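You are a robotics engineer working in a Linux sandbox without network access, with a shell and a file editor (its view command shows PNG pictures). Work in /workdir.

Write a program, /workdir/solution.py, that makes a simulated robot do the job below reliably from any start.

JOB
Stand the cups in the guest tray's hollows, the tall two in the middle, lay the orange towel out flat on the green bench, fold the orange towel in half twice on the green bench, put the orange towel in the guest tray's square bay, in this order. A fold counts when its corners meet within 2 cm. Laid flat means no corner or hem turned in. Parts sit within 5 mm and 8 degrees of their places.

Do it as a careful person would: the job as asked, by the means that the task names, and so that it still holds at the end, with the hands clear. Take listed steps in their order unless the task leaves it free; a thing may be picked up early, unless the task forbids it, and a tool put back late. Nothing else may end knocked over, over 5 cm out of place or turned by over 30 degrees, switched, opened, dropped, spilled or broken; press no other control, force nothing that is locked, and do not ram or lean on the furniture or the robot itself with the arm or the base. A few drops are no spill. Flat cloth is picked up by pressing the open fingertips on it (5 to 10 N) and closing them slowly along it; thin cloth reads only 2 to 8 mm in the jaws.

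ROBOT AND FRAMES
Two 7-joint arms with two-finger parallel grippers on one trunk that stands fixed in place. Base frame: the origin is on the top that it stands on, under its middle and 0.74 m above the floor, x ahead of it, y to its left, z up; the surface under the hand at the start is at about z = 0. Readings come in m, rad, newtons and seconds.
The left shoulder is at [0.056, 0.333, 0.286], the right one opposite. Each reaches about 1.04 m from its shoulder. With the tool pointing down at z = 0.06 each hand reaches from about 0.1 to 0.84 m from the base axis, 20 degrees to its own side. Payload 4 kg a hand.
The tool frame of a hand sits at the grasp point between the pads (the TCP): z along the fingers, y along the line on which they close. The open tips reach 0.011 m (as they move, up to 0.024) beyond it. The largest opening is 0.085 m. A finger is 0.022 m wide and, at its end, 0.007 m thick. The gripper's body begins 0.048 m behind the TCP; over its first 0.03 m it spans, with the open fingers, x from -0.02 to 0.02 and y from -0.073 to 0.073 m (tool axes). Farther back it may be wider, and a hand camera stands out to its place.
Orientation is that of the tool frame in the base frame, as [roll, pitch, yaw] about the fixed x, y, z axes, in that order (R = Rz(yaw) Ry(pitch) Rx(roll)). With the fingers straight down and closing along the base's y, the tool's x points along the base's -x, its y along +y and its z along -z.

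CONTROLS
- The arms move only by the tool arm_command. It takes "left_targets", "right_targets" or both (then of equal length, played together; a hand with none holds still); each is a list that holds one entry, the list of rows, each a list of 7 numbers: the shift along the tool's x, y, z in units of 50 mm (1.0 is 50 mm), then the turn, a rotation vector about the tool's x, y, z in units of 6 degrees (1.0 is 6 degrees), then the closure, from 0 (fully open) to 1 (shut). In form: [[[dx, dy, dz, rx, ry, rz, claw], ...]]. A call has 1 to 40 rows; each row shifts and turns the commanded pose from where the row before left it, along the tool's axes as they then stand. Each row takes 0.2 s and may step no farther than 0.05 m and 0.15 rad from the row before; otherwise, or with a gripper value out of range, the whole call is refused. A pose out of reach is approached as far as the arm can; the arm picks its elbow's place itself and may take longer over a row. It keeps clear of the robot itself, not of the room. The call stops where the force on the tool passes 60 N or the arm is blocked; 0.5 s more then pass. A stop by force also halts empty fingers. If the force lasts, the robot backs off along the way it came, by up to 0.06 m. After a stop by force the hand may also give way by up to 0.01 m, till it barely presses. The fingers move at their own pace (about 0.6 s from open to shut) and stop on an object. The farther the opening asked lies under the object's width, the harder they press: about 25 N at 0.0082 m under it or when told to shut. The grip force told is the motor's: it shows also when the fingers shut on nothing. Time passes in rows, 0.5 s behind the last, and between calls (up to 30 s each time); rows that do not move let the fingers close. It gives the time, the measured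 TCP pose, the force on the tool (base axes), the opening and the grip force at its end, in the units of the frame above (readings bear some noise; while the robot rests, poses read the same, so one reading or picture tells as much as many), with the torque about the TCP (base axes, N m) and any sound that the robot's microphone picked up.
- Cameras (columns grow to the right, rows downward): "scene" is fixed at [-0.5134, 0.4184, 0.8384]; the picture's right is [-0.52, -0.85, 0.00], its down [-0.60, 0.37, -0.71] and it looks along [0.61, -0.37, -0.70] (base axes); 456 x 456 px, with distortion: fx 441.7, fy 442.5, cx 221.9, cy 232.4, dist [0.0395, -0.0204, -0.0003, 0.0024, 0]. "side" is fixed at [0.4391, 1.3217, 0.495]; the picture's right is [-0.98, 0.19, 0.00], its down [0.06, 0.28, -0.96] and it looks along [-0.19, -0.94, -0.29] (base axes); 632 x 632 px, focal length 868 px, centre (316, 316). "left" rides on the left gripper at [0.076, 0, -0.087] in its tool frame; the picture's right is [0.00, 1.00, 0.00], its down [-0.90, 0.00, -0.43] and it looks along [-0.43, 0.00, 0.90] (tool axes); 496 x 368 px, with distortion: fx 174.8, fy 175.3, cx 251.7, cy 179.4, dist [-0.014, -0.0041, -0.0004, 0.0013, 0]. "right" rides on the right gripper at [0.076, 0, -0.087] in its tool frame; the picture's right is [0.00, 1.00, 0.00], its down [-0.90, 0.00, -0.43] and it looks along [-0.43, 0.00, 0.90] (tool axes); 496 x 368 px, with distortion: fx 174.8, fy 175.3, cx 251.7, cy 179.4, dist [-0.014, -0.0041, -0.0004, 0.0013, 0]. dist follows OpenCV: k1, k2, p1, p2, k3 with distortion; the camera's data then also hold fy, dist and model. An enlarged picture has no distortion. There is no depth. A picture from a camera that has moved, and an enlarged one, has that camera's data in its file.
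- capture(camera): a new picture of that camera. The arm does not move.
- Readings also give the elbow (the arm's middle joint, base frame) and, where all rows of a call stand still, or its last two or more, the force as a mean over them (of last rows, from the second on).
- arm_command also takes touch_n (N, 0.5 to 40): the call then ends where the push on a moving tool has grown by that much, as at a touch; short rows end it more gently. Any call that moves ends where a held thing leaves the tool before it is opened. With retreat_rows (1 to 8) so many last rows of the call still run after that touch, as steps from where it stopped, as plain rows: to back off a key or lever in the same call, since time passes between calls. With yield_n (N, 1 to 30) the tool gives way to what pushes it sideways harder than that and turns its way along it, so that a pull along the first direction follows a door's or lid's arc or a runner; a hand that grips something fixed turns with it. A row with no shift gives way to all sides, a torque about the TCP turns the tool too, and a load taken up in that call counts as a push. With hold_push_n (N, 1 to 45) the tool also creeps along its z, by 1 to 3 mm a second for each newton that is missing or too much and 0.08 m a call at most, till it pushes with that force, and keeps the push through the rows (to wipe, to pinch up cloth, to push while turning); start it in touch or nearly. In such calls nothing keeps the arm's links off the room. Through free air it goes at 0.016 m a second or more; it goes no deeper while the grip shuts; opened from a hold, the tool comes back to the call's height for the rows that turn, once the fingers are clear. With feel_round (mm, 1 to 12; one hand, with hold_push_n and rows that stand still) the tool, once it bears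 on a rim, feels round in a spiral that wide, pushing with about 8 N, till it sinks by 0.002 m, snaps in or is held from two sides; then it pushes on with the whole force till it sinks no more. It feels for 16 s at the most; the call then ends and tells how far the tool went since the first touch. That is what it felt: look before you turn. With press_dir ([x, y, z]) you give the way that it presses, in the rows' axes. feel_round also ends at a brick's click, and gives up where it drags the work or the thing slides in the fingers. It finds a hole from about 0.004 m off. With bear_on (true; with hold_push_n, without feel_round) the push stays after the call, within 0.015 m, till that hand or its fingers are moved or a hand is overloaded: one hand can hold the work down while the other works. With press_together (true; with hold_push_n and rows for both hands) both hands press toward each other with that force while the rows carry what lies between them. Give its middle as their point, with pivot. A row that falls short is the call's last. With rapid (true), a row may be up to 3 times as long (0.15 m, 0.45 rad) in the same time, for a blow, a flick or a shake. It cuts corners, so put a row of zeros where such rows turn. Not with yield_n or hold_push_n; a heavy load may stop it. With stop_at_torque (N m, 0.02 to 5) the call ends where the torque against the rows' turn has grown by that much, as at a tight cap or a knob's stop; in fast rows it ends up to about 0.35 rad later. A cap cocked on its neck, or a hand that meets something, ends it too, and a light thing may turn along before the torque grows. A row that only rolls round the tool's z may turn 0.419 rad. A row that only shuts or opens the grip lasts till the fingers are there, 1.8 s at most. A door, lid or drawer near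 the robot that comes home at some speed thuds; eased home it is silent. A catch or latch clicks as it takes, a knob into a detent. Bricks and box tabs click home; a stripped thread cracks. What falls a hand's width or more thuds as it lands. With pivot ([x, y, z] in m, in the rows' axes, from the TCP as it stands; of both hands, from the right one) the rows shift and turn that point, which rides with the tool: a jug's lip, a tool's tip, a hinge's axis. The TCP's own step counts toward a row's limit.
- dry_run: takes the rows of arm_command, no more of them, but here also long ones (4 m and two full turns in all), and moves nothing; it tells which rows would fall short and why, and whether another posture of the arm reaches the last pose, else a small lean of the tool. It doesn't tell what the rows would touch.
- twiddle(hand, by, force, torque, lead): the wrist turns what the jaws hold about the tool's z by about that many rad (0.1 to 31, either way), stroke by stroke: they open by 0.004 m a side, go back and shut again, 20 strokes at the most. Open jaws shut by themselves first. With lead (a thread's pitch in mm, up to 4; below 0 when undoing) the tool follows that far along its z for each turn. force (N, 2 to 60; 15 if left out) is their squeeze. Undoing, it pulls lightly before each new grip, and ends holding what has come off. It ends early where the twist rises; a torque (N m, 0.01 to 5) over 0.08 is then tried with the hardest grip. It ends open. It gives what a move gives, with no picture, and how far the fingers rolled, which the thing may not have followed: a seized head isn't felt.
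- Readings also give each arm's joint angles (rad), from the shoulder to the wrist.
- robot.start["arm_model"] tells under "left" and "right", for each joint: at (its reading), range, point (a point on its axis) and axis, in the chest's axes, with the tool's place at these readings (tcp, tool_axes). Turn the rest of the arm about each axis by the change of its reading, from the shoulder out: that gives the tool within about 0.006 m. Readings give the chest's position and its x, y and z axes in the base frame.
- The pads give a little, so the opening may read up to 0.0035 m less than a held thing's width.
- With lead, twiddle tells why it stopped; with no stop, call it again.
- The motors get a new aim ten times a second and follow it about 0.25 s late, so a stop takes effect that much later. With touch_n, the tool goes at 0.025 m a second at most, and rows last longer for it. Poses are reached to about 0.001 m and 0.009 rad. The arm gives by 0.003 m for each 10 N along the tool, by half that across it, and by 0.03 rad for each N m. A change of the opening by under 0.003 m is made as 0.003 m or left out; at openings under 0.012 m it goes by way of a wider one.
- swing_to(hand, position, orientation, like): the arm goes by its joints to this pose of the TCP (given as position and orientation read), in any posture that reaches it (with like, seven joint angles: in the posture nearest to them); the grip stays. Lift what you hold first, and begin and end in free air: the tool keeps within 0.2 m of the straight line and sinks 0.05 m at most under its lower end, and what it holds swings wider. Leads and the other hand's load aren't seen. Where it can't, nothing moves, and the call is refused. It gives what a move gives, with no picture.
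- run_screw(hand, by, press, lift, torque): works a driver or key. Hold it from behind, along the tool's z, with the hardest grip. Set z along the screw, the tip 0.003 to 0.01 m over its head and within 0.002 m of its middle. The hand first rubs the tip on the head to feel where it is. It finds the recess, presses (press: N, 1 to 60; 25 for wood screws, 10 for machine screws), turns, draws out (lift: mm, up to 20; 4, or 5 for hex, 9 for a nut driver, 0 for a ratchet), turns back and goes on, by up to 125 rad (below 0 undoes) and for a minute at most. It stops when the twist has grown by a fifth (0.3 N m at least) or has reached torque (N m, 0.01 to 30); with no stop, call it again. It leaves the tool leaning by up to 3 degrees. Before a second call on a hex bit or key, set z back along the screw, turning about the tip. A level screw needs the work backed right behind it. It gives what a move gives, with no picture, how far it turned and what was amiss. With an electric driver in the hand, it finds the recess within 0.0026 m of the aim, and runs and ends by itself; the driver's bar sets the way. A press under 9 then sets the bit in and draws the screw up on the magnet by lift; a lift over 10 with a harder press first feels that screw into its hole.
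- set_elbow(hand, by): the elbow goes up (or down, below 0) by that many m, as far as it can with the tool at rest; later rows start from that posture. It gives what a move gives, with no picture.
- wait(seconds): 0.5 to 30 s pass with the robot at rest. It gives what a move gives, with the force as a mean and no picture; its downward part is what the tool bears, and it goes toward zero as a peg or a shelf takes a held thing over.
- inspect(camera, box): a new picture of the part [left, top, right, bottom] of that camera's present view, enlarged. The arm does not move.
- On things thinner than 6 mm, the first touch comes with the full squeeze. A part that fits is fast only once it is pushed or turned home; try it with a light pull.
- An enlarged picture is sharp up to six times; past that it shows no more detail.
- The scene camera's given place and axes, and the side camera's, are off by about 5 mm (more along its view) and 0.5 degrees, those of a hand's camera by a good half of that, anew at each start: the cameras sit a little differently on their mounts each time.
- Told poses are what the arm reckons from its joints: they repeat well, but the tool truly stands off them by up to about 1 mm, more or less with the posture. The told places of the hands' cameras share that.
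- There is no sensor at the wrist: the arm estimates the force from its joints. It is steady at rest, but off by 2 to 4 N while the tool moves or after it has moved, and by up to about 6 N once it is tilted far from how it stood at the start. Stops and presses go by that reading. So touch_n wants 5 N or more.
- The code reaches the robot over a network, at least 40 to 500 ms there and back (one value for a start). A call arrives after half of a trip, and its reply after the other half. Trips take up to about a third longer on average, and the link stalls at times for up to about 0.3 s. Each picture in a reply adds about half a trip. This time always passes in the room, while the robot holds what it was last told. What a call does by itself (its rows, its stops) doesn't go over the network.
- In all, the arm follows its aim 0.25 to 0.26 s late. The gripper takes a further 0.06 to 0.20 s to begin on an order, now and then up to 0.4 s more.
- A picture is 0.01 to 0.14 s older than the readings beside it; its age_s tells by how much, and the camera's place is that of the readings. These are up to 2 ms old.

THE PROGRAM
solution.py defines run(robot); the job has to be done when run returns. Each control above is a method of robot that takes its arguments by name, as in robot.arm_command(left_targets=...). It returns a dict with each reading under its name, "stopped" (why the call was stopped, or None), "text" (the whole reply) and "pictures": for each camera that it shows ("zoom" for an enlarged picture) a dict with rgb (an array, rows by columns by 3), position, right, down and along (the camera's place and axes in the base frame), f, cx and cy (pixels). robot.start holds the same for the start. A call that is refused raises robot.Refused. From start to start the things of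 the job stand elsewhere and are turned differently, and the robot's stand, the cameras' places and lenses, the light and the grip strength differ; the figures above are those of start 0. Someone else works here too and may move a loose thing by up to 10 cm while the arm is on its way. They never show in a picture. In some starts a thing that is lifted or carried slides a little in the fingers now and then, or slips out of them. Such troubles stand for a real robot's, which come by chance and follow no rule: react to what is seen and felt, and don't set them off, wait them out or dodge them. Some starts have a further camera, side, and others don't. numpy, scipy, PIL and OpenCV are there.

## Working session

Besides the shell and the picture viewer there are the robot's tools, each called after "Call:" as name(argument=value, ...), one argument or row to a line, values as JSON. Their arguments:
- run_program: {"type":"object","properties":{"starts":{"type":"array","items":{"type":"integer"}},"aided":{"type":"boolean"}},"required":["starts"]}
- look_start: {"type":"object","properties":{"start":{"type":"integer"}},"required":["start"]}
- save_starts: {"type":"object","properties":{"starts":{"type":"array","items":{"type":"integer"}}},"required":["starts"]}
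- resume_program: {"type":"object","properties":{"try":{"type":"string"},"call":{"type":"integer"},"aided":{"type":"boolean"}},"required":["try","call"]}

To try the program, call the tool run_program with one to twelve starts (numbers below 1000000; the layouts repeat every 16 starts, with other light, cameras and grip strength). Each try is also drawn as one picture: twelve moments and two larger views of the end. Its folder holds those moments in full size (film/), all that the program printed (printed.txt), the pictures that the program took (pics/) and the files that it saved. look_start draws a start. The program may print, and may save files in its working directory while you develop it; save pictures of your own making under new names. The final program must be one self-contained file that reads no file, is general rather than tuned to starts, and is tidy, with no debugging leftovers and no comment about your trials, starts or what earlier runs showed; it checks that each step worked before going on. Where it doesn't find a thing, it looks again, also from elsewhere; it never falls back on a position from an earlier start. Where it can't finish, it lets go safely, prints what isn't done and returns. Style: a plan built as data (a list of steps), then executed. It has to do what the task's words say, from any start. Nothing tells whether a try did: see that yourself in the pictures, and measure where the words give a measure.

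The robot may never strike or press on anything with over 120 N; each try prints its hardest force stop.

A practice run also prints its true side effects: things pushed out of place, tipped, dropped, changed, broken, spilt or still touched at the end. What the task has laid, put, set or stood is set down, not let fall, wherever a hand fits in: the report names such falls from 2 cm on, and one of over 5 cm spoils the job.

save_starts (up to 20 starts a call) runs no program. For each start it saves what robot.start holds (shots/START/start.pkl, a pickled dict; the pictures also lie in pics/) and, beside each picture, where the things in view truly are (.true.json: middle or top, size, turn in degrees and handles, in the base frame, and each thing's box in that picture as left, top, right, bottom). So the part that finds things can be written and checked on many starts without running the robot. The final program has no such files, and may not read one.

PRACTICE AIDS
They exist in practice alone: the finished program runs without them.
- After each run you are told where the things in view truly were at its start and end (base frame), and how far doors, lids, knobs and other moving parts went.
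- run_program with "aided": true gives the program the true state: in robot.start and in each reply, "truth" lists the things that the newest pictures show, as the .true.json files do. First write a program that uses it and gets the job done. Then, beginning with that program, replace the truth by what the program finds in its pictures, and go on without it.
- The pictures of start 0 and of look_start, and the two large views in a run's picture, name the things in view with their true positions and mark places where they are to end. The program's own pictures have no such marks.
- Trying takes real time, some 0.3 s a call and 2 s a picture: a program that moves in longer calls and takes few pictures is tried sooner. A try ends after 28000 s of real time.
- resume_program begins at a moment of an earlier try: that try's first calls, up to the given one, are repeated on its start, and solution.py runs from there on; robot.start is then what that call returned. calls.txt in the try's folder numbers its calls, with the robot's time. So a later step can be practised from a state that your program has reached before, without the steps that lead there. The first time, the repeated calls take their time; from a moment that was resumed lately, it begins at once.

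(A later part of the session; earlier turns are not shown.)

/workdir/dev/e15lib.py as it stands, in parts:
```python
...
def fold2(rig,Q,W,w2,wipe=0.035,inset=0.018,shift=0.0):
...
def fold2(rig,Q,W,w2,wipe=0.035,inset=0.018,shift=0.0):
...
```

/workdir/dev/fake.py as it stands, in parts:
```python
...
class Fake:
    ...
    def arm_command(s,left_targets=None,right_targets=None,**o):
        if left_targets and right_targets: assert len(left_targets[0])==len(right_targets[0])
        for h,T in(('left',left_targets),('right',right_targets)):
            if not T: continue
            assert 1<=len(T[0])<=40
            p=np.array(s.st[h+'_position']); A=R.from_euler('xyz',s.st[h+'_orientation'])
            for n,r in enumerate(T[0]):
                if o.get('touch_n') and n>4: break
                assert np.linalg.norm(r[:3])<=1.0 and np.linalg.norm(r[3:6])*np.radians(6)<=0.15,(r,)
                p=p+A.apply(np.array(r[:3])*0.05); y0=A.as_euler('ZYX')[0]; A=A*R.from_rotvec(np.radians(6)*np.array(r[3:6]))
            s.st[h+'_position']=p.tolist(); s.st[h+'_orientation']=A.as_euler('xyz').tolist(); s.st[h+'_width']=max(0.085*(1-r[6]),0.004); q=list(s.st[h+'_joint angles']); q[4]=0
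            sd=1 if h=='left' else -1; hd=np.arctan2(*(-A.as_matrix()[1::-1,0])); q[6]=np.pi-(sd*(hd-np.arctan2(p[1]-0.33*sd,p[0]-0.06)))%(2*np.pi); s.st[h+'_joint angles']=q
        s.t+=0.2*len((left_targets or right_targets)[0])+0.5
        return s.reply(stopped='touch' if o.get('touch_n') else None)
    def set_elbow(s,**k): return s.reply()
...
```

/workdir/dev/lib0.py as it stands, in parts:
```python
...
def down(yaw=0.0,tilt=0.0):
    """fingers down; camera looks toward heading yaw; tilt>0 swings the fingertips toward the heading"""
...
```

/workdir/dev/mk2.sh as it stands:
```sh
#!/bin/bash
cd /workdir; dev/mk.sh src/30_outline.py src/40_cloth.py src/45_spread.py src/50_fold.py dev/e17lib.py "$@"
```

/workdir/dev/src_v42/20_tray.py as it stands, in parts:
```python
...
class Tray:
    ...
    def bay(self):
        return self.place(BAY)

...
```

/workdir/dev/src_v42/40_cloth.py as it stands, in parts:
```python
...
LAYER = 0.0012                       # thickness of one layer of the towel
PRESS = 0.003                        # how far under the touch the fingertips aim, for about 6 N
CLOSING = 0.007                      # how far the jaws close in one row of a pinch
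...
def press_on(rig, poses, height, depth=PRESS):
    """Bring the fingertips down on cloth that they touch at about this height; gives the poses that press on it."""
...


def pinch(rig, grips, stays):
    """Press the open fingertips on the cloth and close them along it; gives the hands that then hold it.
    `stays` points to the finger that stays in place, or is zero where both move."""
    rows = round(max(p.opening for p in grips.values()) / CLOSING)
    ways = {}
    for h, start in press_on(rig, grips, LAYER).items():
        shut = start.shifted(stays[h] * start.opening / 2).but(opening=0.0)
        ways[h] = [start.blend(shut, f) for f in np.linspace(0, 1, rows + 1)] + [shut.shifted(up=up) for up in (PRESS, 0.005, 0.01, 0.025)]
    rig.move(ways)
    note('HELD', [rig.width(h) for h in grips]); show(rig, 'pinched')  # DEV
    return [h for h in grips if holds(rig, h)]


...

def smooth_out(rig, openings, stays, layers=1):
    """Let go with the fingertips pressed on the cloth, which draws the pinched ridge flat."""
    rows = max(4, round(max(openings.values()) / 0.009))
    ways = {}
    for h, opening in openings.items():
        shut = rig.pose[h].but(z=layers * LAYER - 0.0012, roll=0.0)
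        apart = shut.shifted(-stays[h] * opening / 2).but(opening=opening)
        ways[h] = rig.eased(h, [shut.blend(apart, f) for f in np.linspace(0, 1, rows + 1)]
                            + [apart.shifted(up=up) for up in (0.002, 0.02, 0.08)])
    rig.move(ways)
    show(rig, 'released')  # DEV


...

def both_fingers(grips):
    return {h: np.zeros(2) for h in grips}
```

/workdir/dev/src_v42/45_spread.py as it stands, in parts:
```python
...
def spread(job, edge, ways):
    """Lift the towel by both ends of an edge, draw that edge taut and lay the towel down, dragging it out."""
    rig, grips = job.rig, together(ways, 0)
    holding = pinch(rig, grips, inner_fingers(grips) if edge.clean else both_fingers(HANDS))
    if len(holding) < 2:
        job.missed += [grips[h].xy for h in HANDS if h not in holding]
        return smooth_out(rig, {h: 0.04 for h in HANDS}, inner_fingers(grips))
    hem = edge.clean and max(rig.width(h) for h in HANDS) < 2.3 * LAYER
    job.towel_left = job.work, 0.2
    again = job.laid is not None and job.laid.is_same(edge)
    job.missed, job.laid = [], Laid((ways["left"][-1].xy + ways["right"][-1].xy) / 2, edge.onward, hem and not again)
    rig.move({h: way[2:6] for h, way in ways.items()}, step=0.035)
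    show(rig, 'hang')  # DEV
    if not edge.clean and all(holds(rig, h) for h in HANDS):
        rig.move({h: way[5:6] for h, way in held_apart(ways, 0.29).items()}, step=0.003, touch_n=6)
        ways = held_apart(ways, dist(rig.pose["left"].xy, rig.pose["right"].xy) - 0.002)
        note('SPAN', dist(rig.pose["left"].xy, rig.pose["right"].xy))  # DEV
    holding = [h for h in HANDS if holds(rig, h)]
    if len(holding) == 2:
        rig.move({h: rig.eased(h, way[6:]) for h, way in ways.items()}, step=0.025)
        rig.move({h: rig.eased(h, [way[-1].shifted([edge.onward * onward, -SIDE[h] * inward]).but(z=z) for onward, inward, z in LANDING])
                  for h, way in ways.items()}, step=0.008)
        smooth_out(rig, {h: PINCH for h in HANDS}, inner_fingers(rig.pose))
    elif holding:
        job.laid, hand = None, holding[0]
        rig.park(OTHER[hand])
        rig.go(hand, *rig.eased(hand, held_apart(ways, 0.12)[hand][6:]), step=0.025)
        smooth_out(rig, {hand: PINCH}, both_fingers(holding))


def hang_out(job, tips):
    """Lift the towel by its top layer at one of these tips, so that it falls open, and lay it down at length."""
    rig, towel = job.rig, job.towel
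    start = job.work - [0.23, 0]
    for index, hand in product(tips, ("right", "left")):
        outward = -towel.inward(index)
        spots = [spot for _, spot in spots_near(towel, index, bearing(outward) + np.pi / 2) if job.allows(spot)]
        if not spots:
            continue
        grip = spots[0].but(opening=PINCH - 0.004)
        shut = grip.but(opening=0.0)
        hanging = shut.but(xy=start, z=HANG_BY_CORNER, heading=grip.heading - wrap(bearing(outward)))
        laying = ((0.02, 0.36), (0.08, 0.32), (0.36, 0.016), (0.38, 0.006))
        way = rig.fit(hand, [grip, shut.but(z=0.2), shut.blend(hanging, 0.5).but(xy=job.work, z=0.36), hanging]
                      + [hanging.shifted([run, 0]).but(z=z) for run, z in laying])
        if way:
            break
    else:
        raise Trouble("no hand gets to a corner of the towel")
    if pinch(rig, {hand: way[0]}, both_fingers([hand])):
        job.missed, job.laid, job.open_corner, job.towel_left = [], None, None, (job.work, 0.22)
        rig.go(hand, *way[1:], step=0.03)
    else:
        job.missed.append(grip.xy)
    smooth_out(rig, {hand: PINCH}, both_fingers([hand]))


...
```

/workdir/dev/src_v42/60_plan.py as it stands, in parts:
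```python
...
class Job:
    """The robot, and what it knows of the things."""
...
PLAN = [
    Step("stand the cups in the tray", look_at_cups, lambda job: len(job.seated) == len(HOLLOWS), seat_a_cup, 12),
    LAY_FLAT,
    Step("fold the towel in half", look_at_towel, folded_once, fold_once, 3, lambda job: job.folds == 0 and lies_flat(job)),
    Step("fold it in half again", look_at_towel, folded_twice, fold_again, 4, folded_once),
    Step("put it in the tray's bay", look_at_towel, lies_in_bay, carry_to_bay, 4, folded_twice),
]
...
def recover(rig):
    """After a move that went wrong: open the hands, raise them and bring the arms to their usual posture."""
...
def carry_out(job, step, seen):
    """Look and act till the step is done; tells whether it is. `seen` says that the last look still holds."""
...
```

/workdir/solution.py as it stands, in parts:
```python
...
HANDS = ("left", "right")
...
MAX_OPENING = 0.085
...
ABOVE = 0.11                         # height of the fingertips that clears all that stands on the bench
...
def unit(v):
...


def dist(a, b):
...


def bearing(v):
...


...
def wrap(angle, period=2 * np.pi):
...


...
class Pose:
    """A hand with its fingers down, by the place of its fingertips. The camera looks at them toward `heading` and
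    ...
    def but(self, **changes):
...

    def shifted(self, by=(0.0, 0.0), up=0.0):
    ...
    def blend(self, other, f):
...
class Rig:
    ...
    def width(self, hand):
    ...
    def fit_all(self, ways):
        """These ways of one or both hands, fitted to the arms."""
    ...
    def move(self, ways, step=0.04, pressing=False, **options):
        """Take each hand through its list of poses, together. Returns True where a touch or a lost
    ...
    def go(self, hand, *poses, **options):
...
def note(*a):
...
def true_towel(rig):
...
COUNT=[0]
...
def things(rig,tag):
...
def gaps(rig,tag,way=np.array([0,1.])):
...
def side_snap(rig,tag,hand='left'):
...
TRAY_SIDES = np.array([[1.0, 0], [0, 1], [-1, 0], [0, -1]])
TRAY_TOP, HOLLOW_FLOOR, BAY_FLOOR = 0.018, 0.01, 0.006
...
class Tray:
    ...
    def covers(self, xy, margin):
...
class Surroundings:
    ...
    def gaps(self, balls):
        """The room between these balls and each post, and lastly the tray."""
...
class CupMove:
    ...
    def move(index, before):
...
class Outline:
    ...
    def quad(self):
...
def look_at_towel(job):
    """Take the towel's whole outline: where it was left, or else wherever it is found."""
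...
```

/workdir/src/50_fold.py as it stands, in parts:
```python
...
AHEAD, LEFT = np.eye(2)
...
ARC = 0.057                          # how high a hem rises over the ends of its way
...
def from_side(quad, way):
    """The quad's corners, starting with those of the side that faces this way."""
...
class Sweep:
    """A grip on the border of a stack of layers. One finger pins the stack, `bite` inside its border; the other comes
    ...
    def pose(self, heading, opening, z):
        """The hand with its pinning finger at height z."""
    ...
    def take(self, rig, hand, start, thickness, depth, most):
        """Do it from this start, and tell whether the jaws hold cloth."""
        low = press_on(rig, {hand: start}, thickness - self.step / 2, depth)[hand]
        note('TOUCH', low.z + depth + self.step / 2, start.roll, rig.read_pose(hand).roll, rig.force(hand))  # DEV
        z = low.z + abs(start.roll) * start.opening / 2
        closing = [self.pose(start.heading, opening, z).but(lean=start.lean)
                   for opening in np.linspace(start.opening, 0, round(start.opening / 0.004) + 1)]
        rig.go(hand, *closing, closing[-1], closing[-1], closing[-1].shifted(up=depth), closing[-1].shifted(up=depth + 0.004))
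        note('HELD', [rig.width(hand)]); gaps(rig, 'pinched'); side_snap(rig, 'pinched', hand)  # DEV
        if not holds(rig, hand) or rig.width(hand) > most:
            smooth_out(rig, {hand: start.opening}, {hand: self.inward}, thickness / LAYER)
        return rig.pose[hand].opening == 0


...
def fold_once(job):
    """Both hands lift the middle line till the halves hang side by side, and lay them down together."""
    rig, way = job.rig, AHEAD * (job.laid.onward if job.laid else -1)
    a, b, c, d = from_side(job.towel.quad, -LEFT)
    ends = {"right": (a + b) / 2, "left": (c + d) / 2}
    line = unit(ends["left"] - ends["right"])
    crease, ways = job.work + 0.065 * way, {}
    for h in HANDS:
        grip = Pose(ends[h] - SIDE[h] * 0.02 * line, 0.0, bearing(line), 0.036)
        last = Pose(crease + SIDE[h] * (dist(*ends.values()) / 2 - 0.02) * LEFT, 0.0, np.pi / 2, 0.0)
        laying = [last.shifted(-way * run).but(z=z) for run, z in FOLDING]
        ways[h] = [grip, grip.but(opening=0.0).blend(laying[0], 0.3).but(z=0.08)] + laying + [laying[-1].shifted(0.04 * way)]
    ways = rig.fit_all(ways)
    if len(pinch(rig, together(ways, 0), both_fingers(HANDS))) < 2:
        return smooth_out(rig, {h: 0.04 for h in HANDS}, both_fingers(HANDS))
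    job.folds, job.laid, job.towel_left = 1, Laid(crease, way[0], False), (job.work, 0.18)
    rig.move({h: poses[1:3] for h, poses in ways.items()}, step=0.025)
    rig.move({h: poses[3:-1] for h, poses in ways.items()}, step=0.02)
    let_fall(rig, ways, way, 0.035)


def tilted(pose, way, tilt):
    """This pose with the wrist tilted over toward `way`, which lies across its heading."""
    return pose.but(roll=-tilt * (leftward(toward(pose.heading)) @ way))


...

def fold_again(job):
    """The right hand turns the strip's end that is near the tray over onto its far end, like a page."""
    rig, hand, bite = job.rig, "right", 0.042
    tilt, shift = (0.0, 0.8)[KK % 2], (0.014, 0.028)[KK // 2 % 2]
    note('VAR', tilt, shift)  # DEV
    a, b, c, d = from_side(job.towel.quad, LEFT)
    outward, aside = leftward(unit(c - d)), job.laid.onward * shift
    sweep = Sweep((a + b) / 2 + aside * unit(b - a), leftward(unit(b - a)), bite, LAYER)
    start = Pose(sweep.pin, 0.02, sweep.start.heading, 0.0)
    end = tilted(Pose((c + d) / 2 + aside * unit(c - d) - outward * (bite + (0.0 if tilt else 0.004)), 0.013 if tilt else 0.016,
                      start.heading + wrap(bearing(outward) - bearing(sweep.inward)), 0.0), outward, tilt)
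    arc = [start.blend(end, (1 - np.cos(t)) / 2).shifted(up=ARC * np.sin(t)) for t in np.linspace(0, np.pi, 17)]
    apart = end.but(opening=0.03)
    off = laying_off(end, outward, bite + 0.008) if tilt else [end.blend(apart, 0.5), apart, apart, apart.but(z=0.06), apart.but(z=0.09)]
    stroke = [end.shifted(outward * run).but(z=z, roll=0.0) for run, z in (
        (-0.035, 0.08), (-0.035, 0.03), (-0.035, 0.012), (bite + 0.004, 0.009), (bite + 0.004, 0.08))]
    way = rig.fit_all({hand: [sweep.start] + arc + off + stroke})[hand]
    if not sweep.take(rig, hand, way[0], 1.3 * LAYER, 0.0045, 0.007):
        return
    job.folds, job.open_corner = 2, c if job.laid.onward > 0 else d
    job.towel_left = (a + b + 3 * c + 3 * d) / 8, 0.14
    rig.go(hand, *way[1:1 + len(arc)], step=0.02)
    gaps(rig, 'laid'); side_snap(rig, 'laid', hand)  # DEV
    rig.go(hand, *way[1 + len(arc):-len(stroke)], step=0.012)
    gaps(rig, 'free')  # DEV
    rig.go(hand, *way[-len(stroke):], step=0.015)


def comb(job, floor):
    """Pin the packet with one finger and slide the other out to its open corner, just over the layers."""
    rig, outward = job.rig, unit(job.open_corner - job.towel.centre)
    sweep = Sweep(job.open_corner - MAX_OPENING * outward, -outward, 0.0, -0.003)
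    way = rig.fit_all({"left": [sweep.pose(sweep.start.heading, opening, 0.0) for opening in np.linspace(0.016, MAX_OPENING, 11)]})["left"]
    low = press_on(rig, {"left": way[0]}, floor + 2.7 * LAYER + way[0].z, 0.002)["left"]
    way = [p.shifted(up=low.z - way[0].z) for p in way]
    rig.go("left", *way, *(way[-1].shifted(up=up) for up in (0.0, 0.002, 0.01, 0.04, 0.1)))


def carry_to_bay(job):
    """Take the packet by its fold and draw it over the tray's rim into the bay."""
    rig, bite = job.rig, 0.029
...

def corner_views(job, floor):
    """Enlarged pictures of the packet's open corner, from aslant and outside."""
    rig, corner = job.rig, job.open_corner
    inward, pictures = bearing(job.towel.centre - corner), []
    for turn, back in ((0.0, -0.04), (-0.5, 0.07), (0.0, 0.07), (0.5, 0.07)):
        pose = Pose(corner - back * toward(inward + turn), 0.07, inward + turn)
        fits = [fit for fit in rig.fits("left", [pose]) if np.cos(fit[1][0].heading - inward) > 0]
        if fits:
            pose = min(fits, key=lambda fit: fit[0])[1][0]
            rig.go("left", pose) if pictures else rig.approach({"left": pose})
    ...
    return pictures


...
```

View /workdir/tmp/m.png

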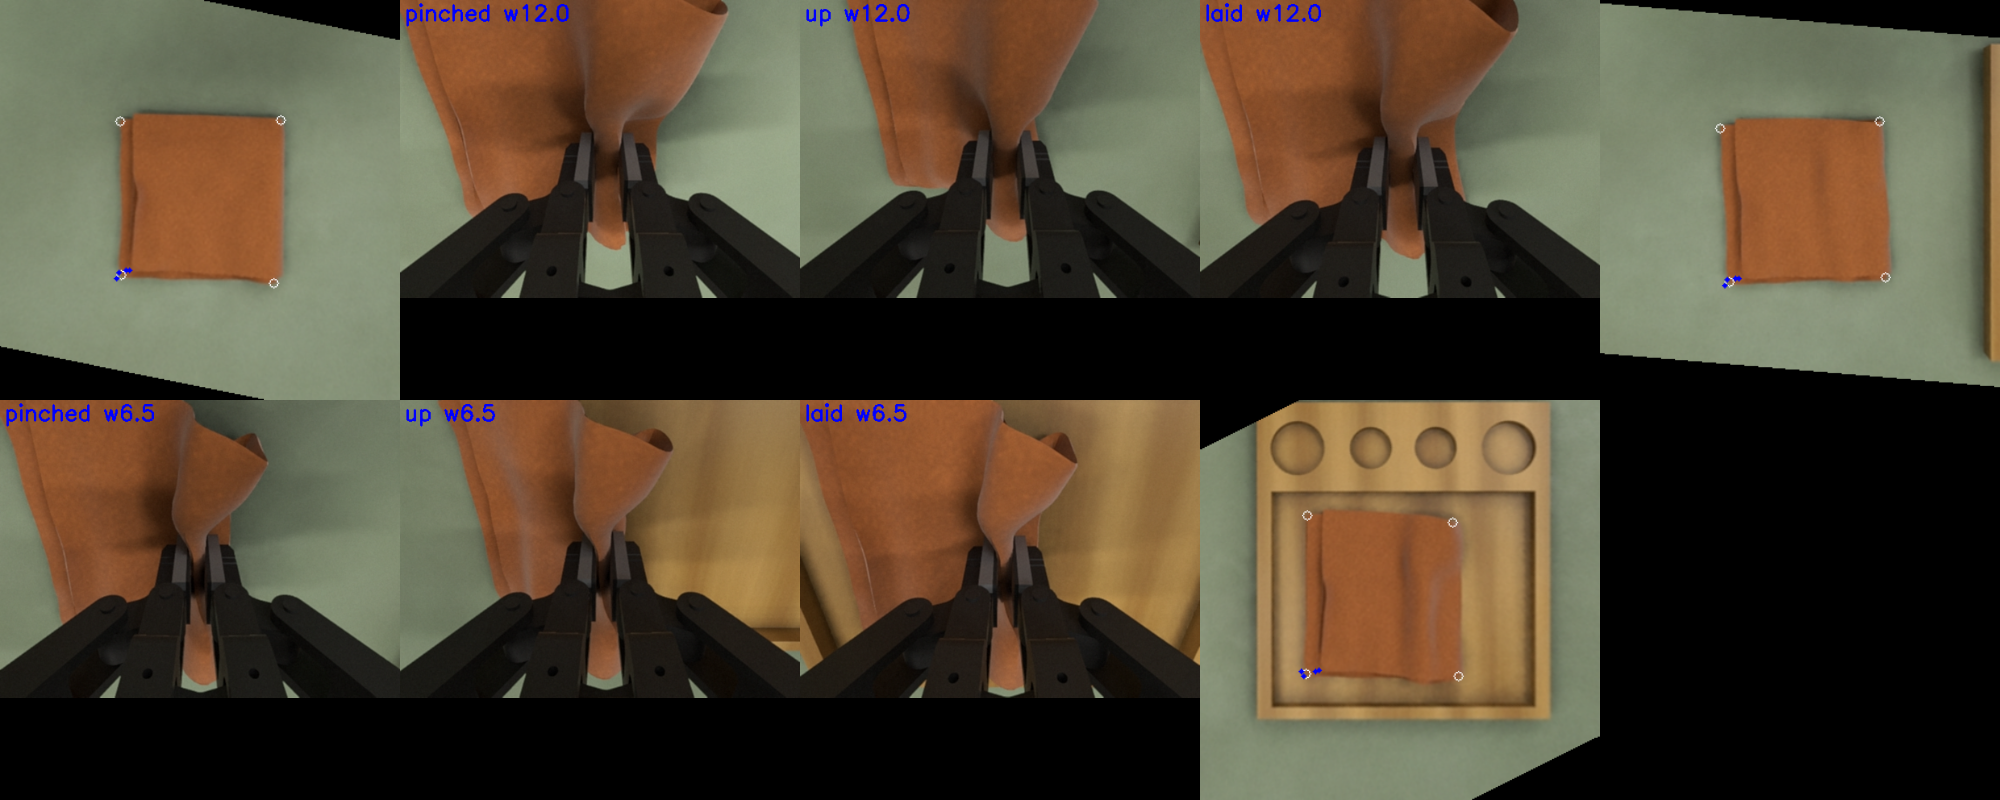

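```bash
cd /workdir && for s in 44 37 42 46; do echo $s; grep -B4 "GAPS combed" runs/049_start$s/log.txt | cut -c1-135; done; ls runs/049_start44 runs/049_start44/film; python3 - <<'EOF'
import cv2,glob,numpy as np
rows=[]
for s in (44,37,36):
    fs=sorted(glob.glob(f'/workdir/runs/049_start{s}/v*fold2.png'))+sorted(glob.glob(f'/workdir/runs/049_start{s}/p*s-fold2.png'))+sorted(glob.glob(f'/workdir/runs/049_start{s}/v*bay.png'))
    ims=[]
    for f in fs[:4]:
        im=cv2.imread(f); k=450/max(im.shape[:2]); im=cv2.resize(im,None,fx=k,fy=k); t=np.zeros((450,450,3),np.uint8); t[:im.shape[0],:im.shape[1]]=im; ims.append(t)
    rows.append(np.hstack(ims))
cv2.imwrite('/workdir/tmp/m.png',np.vstack(rows))
EOF
```

```text
44
GAPS viewed along [-230, -211, -215, -219] across [-372, -372, -380, -376] 0.26 0.023 z [6, 1, 1, 8]
  t 257.1 arm | l [0.4252,-0.1722,0.133] F[0.6,-0.4,-0.2] w0.016 g0.1 ez0.55 q[0.8,0.9,-0.1,1.1,-0.0,1.2,-0.1] | r [0.3795,-0.4797,0.23
  t 258.9 arm | l [0.4265,-0.1729,0.029] F[-0.5,1.0,6.7] w0.016 g0.0 ez0.51 q[0.8,1.0,-0.1,1.2,-0.0,1.0,-0.1] | r [0.3795,-0.4797,0.230
  t 263.3 arm | l [0.3996,-0.199,0.1157] F[-0.5,-0.8,-0.7] w0.0848 g0.0 ez0.54 q[0.9,0.9,-0.1,1.0,0.0,1.2,-0.2] | r [0.3795,-0.4797,0.2
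GAPS combed along [-247, -227, -231, -243] across [-345, -360, -367, -344] 0.28 0.025 z [1, 1, 1, 7]
--
GAPS viewed along [176, 187, 175, 187] across [-351, -369, -378, -353] 0.28 0.025 z [24, 8, 7, 25]
  t 315.2 arm | l [0.4184,0.2086,0.1343] F[0.7,0.9,-0.1] w0.0156 g0.0 ez0.66 q[0.3,0.5,0.0,1.9,-0.1,0.9,1.0] | r [0.3795,-0.4797,0.2302
  t 317.0 arm | l [0.4192,0.2086,0.0343] F[1.4,0.7,8.8] w0.016 g0.1 ez0.62 q[0.2,0.7,-0.0,2.0,-0.1,0.6,1.0] | r [0.3795,-0.4798,0.2303]
  t 321.5 arm | l [0.3836,0.1922,0.1204] F[-0.3,0.2,0.1] w0.0852 g0.1 ez0.68 q[0.4,0.4,0.0,2.1,-0.1,0.7,0.8] | r [0.3795,-0.4797,0.2302
GAPS combed along [168, 177, 167, 174] across [-340, -362, -371, -345] 0.28 0.029 z [23, 9, 8, 24]
37
GAPS viewed along [-279, -274, -275, -263] across [-389, -382, -392, -393] 0.25 0.027 z [22, 4, 3, 27]
  t 267.8 arm | l [0.4261,-0.2056,0.1328] F[0.3,0.7,1.1] w0.016 g0.0 ez0.54 q[0.9,0.9,0.1,1.0,-0.2,1.2,-0.2] | r [0.38,-0.4799,0.2311] 
  t 269.4 arm | l [0.4268,-0.206,0.0291] F[-0.2,2.5,7.0] w0.0164 g0.1 ez0.50 q[0.9,1.0,0.1,1.1,-0.2,1.0,-0.2] | r [0.38,-0.4799,0.2312]
  t 273.5 arm | l [0.4049,-0.2367,0.1152] F[-0.8,0.4,0.1] w0.0853 g0.1 ez0.51 q[1.1,1.0,0.1,0.8,-0.1,1.3,-0.4] | r [0.38,-0.4799,0.2311
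GAPS combed along [-302, -294, -294, -293] across [-372, -368, -378, -370] 0.25 0.025 z [18, 4, 2, 25]
--
GAPS viewed along [163, 164, 161, 183] across [-378, -379, -388, -381] 0.25 0.031 z [25, 10, 9, 31]
  t 320.2 arm | l [0.4385,0.214,0.134] F[-0.1,-1.8,0.3] w0.016 g0.0 ez0.66 q[0.4,0.5,0.2,1.9,-0.3,0.9,0.9] | r [0.38,-0.4799,0.2311] F[
  t 321.8 arm | l [0.4393,0.2148,0.0347] F[-0.1,2.5,8.1] w0.016 g0.1 ez0.61 q[0.3,0.7,0.2,2.0,-0.4,0.6,1.0] | r [0.38,-0.4799,0.2312] F
  t 326.0 arm | l [0.4089,0.1911,0.1217] F[-1.8,-0.9,-1.6] w0.0853 g0.0 ez0.67 q[0.6,0.4,0.3,2.0,-0.2,0.8,0.8] | r [0.38,-0.4799,0.2311
GAPS combed along [151, 154, 151, 169] across [-362, -364, -374, -352] 0.27 0.031 z [19, 9, 8, 31]
42
GAPS viewed along [-212, -216, -220, -216] across [-484, -485, -489, -485] 0.27 0.017 z [15, 1, 3, 7]
  t 181.3 arm | l [0.4334,-0.1577,0.1338] F[0.3,0.8,0.0] w0.0156 g0.1 ez0.58 q[1.1,0.8,0.3,1.3,-0.2,1.0,-1.5] | r [0.3803,-0.4797,0.230
  t 183.0 arm | l [0.4337,-0.1581,0.0287] F[-0.1,0.0,5.8] w0.0156 g0.4 ez0.54 q[1.1,0.9,0.3,1.4,-0.3,0.8,-1.5] | r [0.3803,-0.4797,0.23
  t 187.1 arm | l [0.4593,-0.1843,0.1147] F[1.3,0.4,-0.1] w0.0852 g0.1 ez0.53 q[1.0,1.0,0.3,1.0,-0.3,1.2,-1.6] | r [0.3803,-0.4797,0.23
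GAPS combed along [-213, -215, -220, -216] across [-484, -484, -488, -484] 0.26 0.016 z [13, 1, 3, 7]
--
GAPS viewed along [166, 141, 138, 150] across [-506, -494, -497, -493] 0.27 0.025 z [15, 7, 10, 13]
  t 236.0 arm | l [0.4553,0.2024,0.1343] F[1.3,1.5,0.9] w0.0156 g0.1 ez0.67 q[0.5,0.4,0.4,2.0,-0.4,0.7,-0.6] | r [0.3803,-0.4797,0.2306
  t 237.7 arm | l [0.4564,0.2018,0.0346] F[-0.8,2.0,8.8] w0.0156 g0.0 ez0.62 q[0.4,0.6,0.2,2.1,-0.5,0.4,-0.4] | r [0.3802,-0.4797,0.230
  t 241.9 arm | l [0.4797,0.1727,0.1213] F[-1.4,0.2,-0.1] w0.0848 g0.1 ez0.64 q[0.7,0.6,0.5,1.8,-0.4,0.8,-0.7] | r [0.3803,-0.4797,0.23
GAPS combed along [165, 141, 138, 150] across [-506, -494, -497, -493] 0.27 0.026 z [15, 7, 9, 13]
46
GAPS viewed along [-214, -226, -228, -214] across [-478, -487, -487, -483] 0.26 0.029 z [21, 1, 2, 26]
  t 259.4 arm | l [0.4322,-0.1624,0.1342] F[-1.5,1.1,0.3] w0.0155 g0.1 ez0.58 q[1.1,0.8,0.2,1.3,-0.2,1.0,-1.6] | r [0.38,-0.4798,0.2315
  t 260.9 arm | l [0.4328,-0.1625,0.0273] F[-1.5,0.8,3.2] w0.0155 g0.7 ez0.54 q[1.0,0.9,0.2,1.3,-0.2,0.8,-1.6] | r [0.38,-0.4798,0.2315
  t 264.9 arm | l [0.4587,-0.1883,0.1135] F[-1.9,0.7,-1.0] w0.0853 g0.0 ez0.52 q[1.0,1.0,0.2,0.9,-0.2,1.2,-1.6] | r [0.38,-0.4798,0.231
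GAPS combed along [-220, -227, -227, -222] across [-484, -487, -490, -490] 0.26 0.028 z [13, 1, 2, 12]
--
GAPS viewed along [170, 154, 154, 175] across [-512, -510, -512, -511] 0.26 0.031 z [20, 7, 7, 18]
  t 312.7 arm | l [0.4533,0.2153,0.1341] F[-0.8,-0.4,-0.6] w0.0155 g0.0 ez0.67 q[0.5,0.4,0.3,2.0,-0.3,0.7,-0.7] | r [0.38,-0.4799,0.231
  t 314.3 arm | l [0.4542,0.2148,0.0338] F[-2.3,0.4,7.7] w0.016 g0.4 ez0.63 q[0.3,0.6,0.1,2.1,-0.5,0.3,-0.6] | r [0.38,-0.4798,0.2315] 
  t 318.3 arm | l [0.48,0.1886,0.1201] F[-1.8,-2.1,-0.9] w0.0853 g0.1 ez0.65 q[0.6,0.5,0.4,1.8,-0.3,0.8,-0.8] | r [0.38,-0.4798,0.2315]
GAPS combed along [169, 153, 153, 173] across [-511, -509, -511, -511] 0.27 0.031 z [18, 7, 8, 17]
runs/049_start44:
c14_fold2.pkl
c18_bay.pkl
calls.txt
film
film.png
log.txt
p11_pinched.png
p12_laid.png
p14_s-fold2.png
p16_pinched.png
p18_s-bay.png
pics
printed.txt
solution.py
v01_s.pkl
v01_s.png
v02_plan.pkl
v02_plan.png
v03_s.pkl
v03_s.png
v04_plan.pkl
v04_plan.png
v05_s.pkl
v05_s.png
v06_plan.pkl
v06_plan.png
v07_s.pkl
v07_s.png
v08_plan.pkl
v08_plan.png
v09_s.pkl
v09_s.png
v10_fold1.pkl
v10_fold1.png
v13_fold2.pkl
v13_fold2.png
v15_fold2.pkl
v15_fold2.png
v17_bay.pkl
v17_bay.png

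runs/049_start44/film:
00_0s.png
01_20s.png
02_41s.png
03_63s.png
04_80s.png
05_104s.png
06_137s.png
07_163s.png
08_195s.png
09_233s.png
10_277s.png
11_322s.png
```

View /workdir/tmp/m.png

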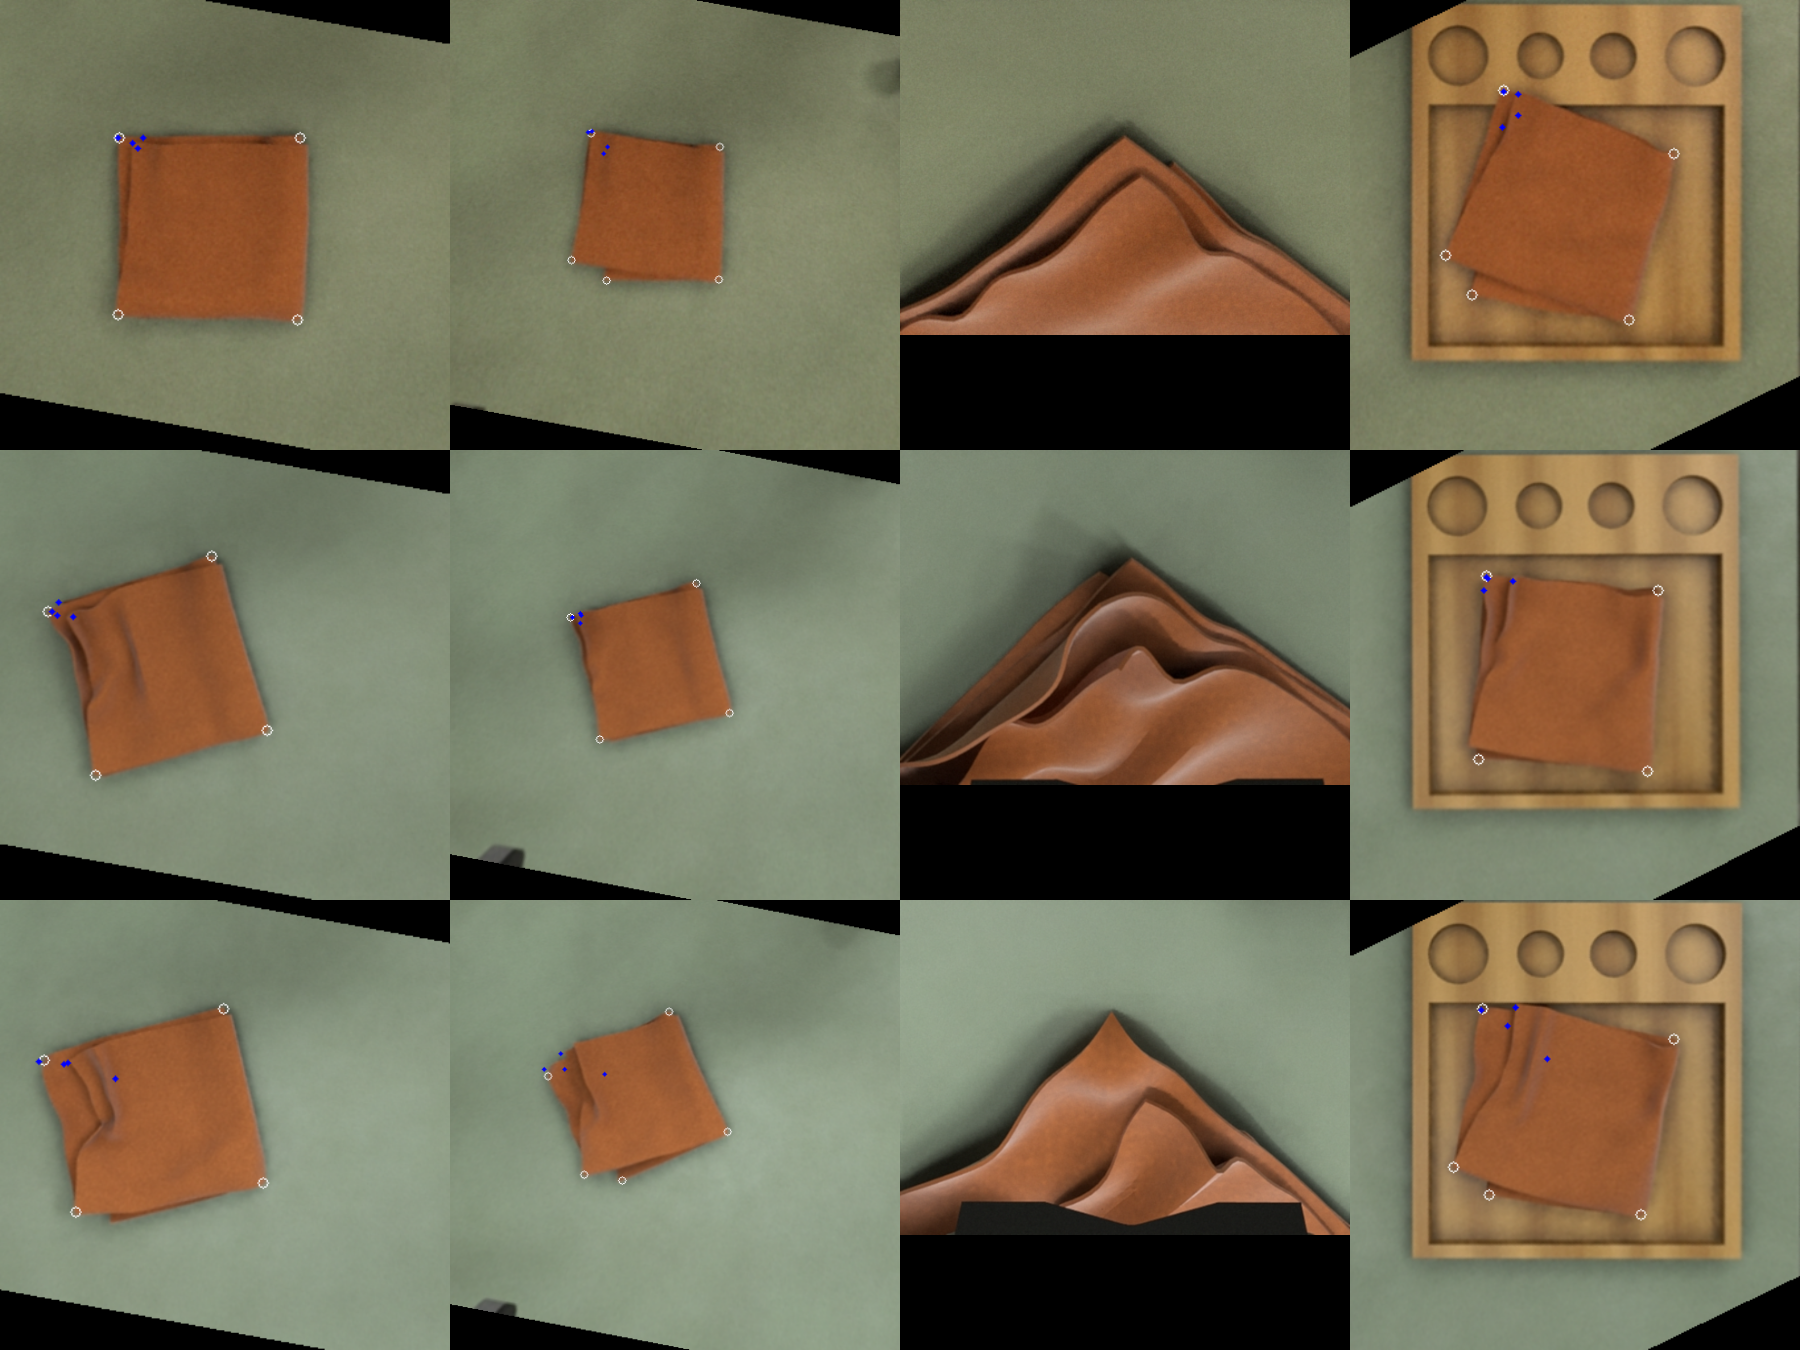

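```bash
cd /workdir && cp -r src dev/src_v50 && python3 - <<'EOF'
import re
p='src/40_cloth.py'; s=open(p).read()
s=s.replace('''def pinch(rig, grips, stays):
    """Press the open fingertips on the cloth and close them along it; gives the hands that then hold it.
    `stays` points to the finger that stays in place, or is zero where both move."""
    rows = round(max(p.opening for p in grips.values()) / CLOSING)
    ways = {}
    for h, start in press_on(rig, grips, LAYER).items():
        shut = start.shifted(stays[h] * start.opening / 2).but(opening=0.0)
        ways[h] = [start.blend(shut, f) for f in np.linspace(0, 1, rows + 1)] + [shut.shifted(up=up) for up in (PRESS, 0.005, 0.01, 0.025)]
''','''def pinch(rig, grips, stays=None, height=LAYER, lift=0.025):
    """Press the open fingertips on the cloth and close them along it; gives the hands that then hold it.
    `stays` points to each hand's finger that stays in place; without it, both move."""
    rows = round(max(p.opening for p in grips.values()) / CLOSING)
    ways = {}
    for h, start in press_on(rig, grips, height).items():
        shut = (start.shifted(stays[h] * start.opening / 2) if stays else start).but(opening=0.0)
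        ways[h] = [start.blend(shut, f) for f in np.linspace(0, 1, rows + 1)] + [shut.shifted(up=up) for up in (PRESS, 0.005, 0.01, lift)]
''')
s=s.replace('def smooth_out(rig, openings, stays, layers=1):','def smooth_out(rig, openings, stays=None, height=LAYER):')
s=s.replace('z=layers * LAYER - 0.0012, roll','z=height - 0.0012, roll')
s=s.replace('apart = shut.shifted(-stays[h] * opening / 2).but(opening=opening)','apart = (shut.shifted(-stays[h] * opening / 2) if stays else shut).but(opening=opening)')
s=s[:s.index('\n\ndef both_fingers')]
s=s.replace('''PRESS = 0.003 ''','''STACK = 0.0034                       # of four layers under the fingertips
PRESS = 0.003 ''')
open(p,'w').write(s)
p='src/45_spread.py'; s=open(p).read()
s=s.replace('else both_fingers(HANDS))','else None)').replace(', both_fingers(holding))',')').replace(', both_fingers([hand]))',')')
open(p,'w').write(s)
p='src/50_fold.py'; s=open(p).read()
s=s.replace(', both_fingers(HANDS))',')').replace('{hand: self.inward}, thickness / LAYER)','{hand: self.inward}, thickness)')
a=s.index('def tilted('); b=s.index('def corner_views')
s=s[:a]+'''def fold_again(job):
    """The right hand turns the strip's end that is near the tray over onto its far end, like a page, and strokes it down."""
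    rig, hand, bite = job.rig, "right", 0.042
    a, b, c, d = from_side(job.towel.quad, LEFT)
    outward, aside = leftward(unit(c - d)), job.laid.onward * 0.028
    sweep = Sweep((a + b) / 2 + aside * unit(b - a), leftward(unit(b - a)), bite, LAYER)
    start = Pose(sweep.pin, 0.02, sweep.start.heading, 0.0)
    end = Pose((c + d) / 2 + aside * unit(c - d) - outward * (bite + 0.001), 0.016,
               start.heading + wrap(bearing(outward) - bearing(sweep.inward)), 0.0)
    arc = [start.blend(end, (1 - np.cos(t)) / 2).shifted(up=ARC * np.sin(t)) for t in np.linspace(0, np.pi, 17)]
    apart = end.but(opening=0.03)
    off = [end.blend(apart, 0.5), apart, apart, apart.but(z=0.06), apart.but(z=0.09)]
    stroke = [end.shifted(outward * run).but(z=z) for run, z in (
        (-0.035, 0.08), (-0.035, 0.03), (-0.035, 0.012), (bite + 0.004, 0.009), (bite + 0.004, 0.08))]
    way = rig.fit_all({hand: [sweep.start] + arc + off + stroke})[hand]
    if not sweep.take(rig, hand, way[0], 1.3 * LAYER, 0.0045, 0.007):
        return
    job.folds, job.open_corner = 2, c if job.laid.onward > 0 else d
    job.towel_left = (a + b + 3 * c + 3 * d) / 8, 0.14
    rig.go(hand, *way[1:1 + len(arc)], step=0.02)
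    rig.go(hand, *way[1 + len(arc):-len(stroke)], step=0.012)
    gaps(rig, 'free')  # DEV
    rig.go(hand, *way[-len(stroke):], step=0.015)


def comb(job):
    """Pin the packet with one finger and slide the other out to its open corner, just over the layers."""
    rig, outward = job.rig, unit(job.open_corner - job.towel.centre)
    sweep = Sweep(job.open_corner - MAX_OPENING * outward, -outward, 0.0, -0.005)
    way = rig.fit_all({"left": [sweep.pose(sweep.start.heading, opening, 0.0) for opening in np.linspace(0.016, MAX_OPENING, 11)]})["left"]
    low = press_on(rig, {"left": way[0]}, job.tray.floor(sweep.pin) + STACK + way[0].z, 0.002)["left"]
    way = [p.shifted(up=low.z - way[0].z) for p in way]
    rig.go("left", *way, *(way[-1].shifted(up=up) for up in (0.0, 0.002, 0.01, 0.04, 0.1)))


def haul(job, way, goal):
    """Pinch a ridge of all layers near the packet's leading side, and draw the packet by it over the tray's rim."""
    rig = job.rig
    lead, opening = (0.016, 0.023)[KK % 2], (0.056, 0.066)[KK // 2 % 2]
    aside = job.laid.onward * (0.0, 0.015)[KK // 4 % 2]
    note('VAR', lead, opening, aside)  # DEV
    a, b, c, d = from_side(job.towel.quad, way)
    forward = leftward(unit(a - b))
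    grip = Pose((a + b) / 2 - (lead + opening / 2) * forward + aside * unit(b - a), 0.0, bearing(b - a), opening)
    end = Pose(goal + (dist(a + b, c + d) / 4 - lead - opening / 2) * way + aside * leftward(way), job.tray.floor(goal) + 0.008,
               grip.heading + wrap(bearing(way) - bearing(forward)), 0.0)
    shut = grip.but(opening=0.0)
    poses = rig.fit_all({"left": [grip, shut.blend(end, 0.15).but(z=0.04), end.shifted(0.014 * way).but(z=0.04),
                                  end.shifted(0.014 * way, 0.014), end]})["left"]
    floor = job.tray.floor(grip.xy)
    if pinch(rig, {"left": poses[0]}, height=floor + STACK, lift=0.015) and rig.width("left") > STACK:
        gaps(rig, 'pinched'); side_snap(rig, 'pinched')  # DEV
        job.towel_left, job.open_corner = (goal, 0.14), job.open_corner - job.towel.centre + goal
        rig.go("left", *poses[1:], step=0.015)
        gaps(rig, 'laid'); side_snap(rig, 'laid')  # DEV
    smooth_out(rig, {"left": opening + 0.004}, height=job.tray.floor(rig.pose["left"].xy) + STACK)
    gaps(rig, 'free')  # DEV


def skew(job):
    """How far the packet is turned against the tray."""
    a, b, c, d = job.towel.quad
    return wrap(bearing(a - b + d - c + leftward(c - b + d - a)) - job.tray.yaw, np.pi / 2)


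def slide_to_middle(job):
    """Press on the packet with both fingers and slide it to the middle of the bay."""
    rig, middle = job.rig, job.towel.quad.mean(axis=0)
    start = Pose(middle, 0.0, job.tray.yaw + np.pi / 2, 0.07)
    start, end = rig.fit_all({"left": [start, start.but(xy=job.tray.bay, heading=start.heading - skew(job))]})["left"]
    low = press_on(rig, {"left": start}, BAY_FLOOR + STACK + 0.001, 0.001)["left"]
    job.towel_left, job.open_corner = (job.tray.bay, 0.14), job.open_corner - middle + job.tray.bay
    rig.go("left", low, *(end.but(z=low.z + up) for up in (0.0, 0.0, 0.004)), step=0.005)
    rig.go("left", end.but(z=ABOVE))


'''+s[b:]
open(p,'w').write(s)
EOF
python3 - <<'EOF'
import numpy as np
# check skew formula for a CCW quad
def leftward(v): return np.array([-v[1],v[0]])
a,b,c,d=np.array([[1,1],[-1,1],[-1,-1],[1,-1.]])
print(a-b+d-c, c-b+d-a, leftward(c-b+d-a))
EOF
cat > dev/x11.py <<'EOF'

def find_corner(job):
    job.open_corner=job.towel.quad[np.argmin(np.linalg.norm(job.towel.quad-job.open_corner,axis=1))]
def cview(job,tag):
    find_corner(job); z=job.tray.floor(job.towel.centre); Ps=corner_views(job,z); COUNT[0]+=1
    d=dict(views=[dict(P.data) for P in Ps],truth=true_towel(job.rig),quad=job.towel.quad,line=job.towel.line,corner=job.open_corner,z=z,centre=job.towel.centre,mount=job.rig.mount)
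    pickle.dump(d,open(f'c{COUNT[0]:02d}_{tag}.pkl','wb')); gaps(job.rig,'viewed')
def full(robot):
    job=Job(robot); recover(job.rig)
    if not carry_out(job,PLAN[0],False): return
    if not carry_out(job,replace(PLAN[1],tries=7),False) and job.towel.area<0.07: return
    for _ in range(2):
        if job.folds==0: fold_once(job); look_at_towel(job)
    for _ in range(3):
        if job.folds==1: fold_again(job); look_at_towel(job)
    if job.folds<2: return
    cview(job,'fold2'); comb(job); gaps(job.rig,'combed'); look_at_towel(job); find_corner(job)
    haul(job,LEFT,job.towel.centre+0.07*LEFT); look_at_towel(job); find_corner(job)
    for _ in range(3):
        if not job.tray.covers(job.towel.centre,0): haul(job,max(TRAY_SIDES @ job.tray.axes, key=lambda side: side @ LEFT),job.tray.bay); look_at_towel(job); find_corner(job)
    slide_to_middle(job); look_at_towel(job); cview(job,'bay'); things(job.rig,'end')
EOF
sed -i 's/look_at_towel, lies_in_bay, carry_to_bay, 4/look_at_towel, lies_in_bay, haul, 4/' src/60_plan.py
dev/v.sh dev/x11.py "full(robot)"; python3 -m pyflakes solution.py; cat dev/fk6.py | head -40; grep -n "def look_at_cups" -A28 src/26_cupdo.py
```

```text
[4. 0.] [ 0. -4.] [4. 0.]
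import sys,os,glob; sys.path[:0]=['/workdir','/workdir/dev']; os.chdir('/workdir/tmp')
import solution as S,fake,numpy as np
S.snap=lambda *a,**k:None
for k,on in ((10,-1),(0,1),(9,-1),(9,1),(6,1),(11,-1),(1,1),(3,-1)):
    open('log.txt','w').close(); S.KK=k
    V=lambda t:sorted(glob.glob(f'/workdir/runs/041_start{k}/v*_{t}.pkl'))
    tray={9:(0.37,0.38),6:(0.37,0.23),11:(0.42,0.28)}.get(k,(0.42,0.23))
    job=S.quick_job(fake.Fake(k,V('fold1')[:1]+V('fold2')[:1]*6+V('bay')[:1]*7),tray); job.folds=1; job.towel_left=job.work,0.18; job.laid=S.Laid(job.work,on,False)
    S.look_at_towel(job); S.rest(job)
    print(k,''.join(l[:50]+'\n' if len(l)>50 else l for l in open('log.txt') if not l.startswith(('TOWEL','GAPS')))[-3000:] if k==9 and on<0 else [l for l in open('log.txt') if 'TROUB' in l])
23:def look_at_cups(job):
24-    """Look till two cups of each kind are seen, and sort them into those in their hollows and the loose ones."""
25-    rig = job.rig
26-    picture = look_at_tray(job, (-0.07, 0.0), 0.2)
27-    found = sightings(picture, job.tray, job.tray.centre, 0.2)
28-    job.seated = [seat for seat in seats(job.tray) if any(sits_in(cup, seat) for _, cup in found)]
29-    keep(rig, 'row', picture)  # DEV
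30-    if len(job.seated) == len(HOLLOWS):
31-        turn = rig.wrist_turn("left", rig.pose["left"])
32-        picture = look_at_tray(job, (-0.07, 0.0), 0.18, turn + (2.5 if turn < np.pi else -2.5))
33-        found = sightings(picture, job.tray, job.tray.centre, 0.2)
34-        job.seated = [seat for seat in seats(job.tray) if any(sits_in(cup, seat) for _, cup in found)]
35-        keep(rig, 'row', picture)  # DEV
36-    for angle, out, turn in CUP_VANTAGES:
37-        cups = [cup for _, cup in clearest(found) if all(dist(cup.xy, seat.xy) > 0.02 for seat in job.seated)]
38-        missing = {kind: 2 - sum(seat.kind is kind for seat in job.seated) for kind in (TALL, LOW)}
39-        job.loose = [cup for kind, count in missing.items() for cup in [c for c in cups if c.kind is kind][:count]]
40-        if len(job.seated + job.loose) == len(HOLLOWS):
41-            note('SEEN', len(job.seated), [(round(s, 2), c.kind.name[0], np.round(c.xy, 4).tolist(), c.z) for s, c in clearest(found)]); things(rig, 'seen')  # DEV
42-            return
43-        spot = rig.shoulder["left"][:2] + out * toward(angle)
44-        rig.look_from(spot, 0.22, turn)
45-        picture = rig.close_up(square(spot, 0.2, 0.0))
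46-        found += sightings(picture, job.tray, spot, 0.3)
47-        keep(rig, 'survey', picture)  # DEV
48-    raise Trouble("not all four cups are seen standing")
49-
50-
51-def open_and_leave(rig, opening):
python3.13: No module named pyflakes
```

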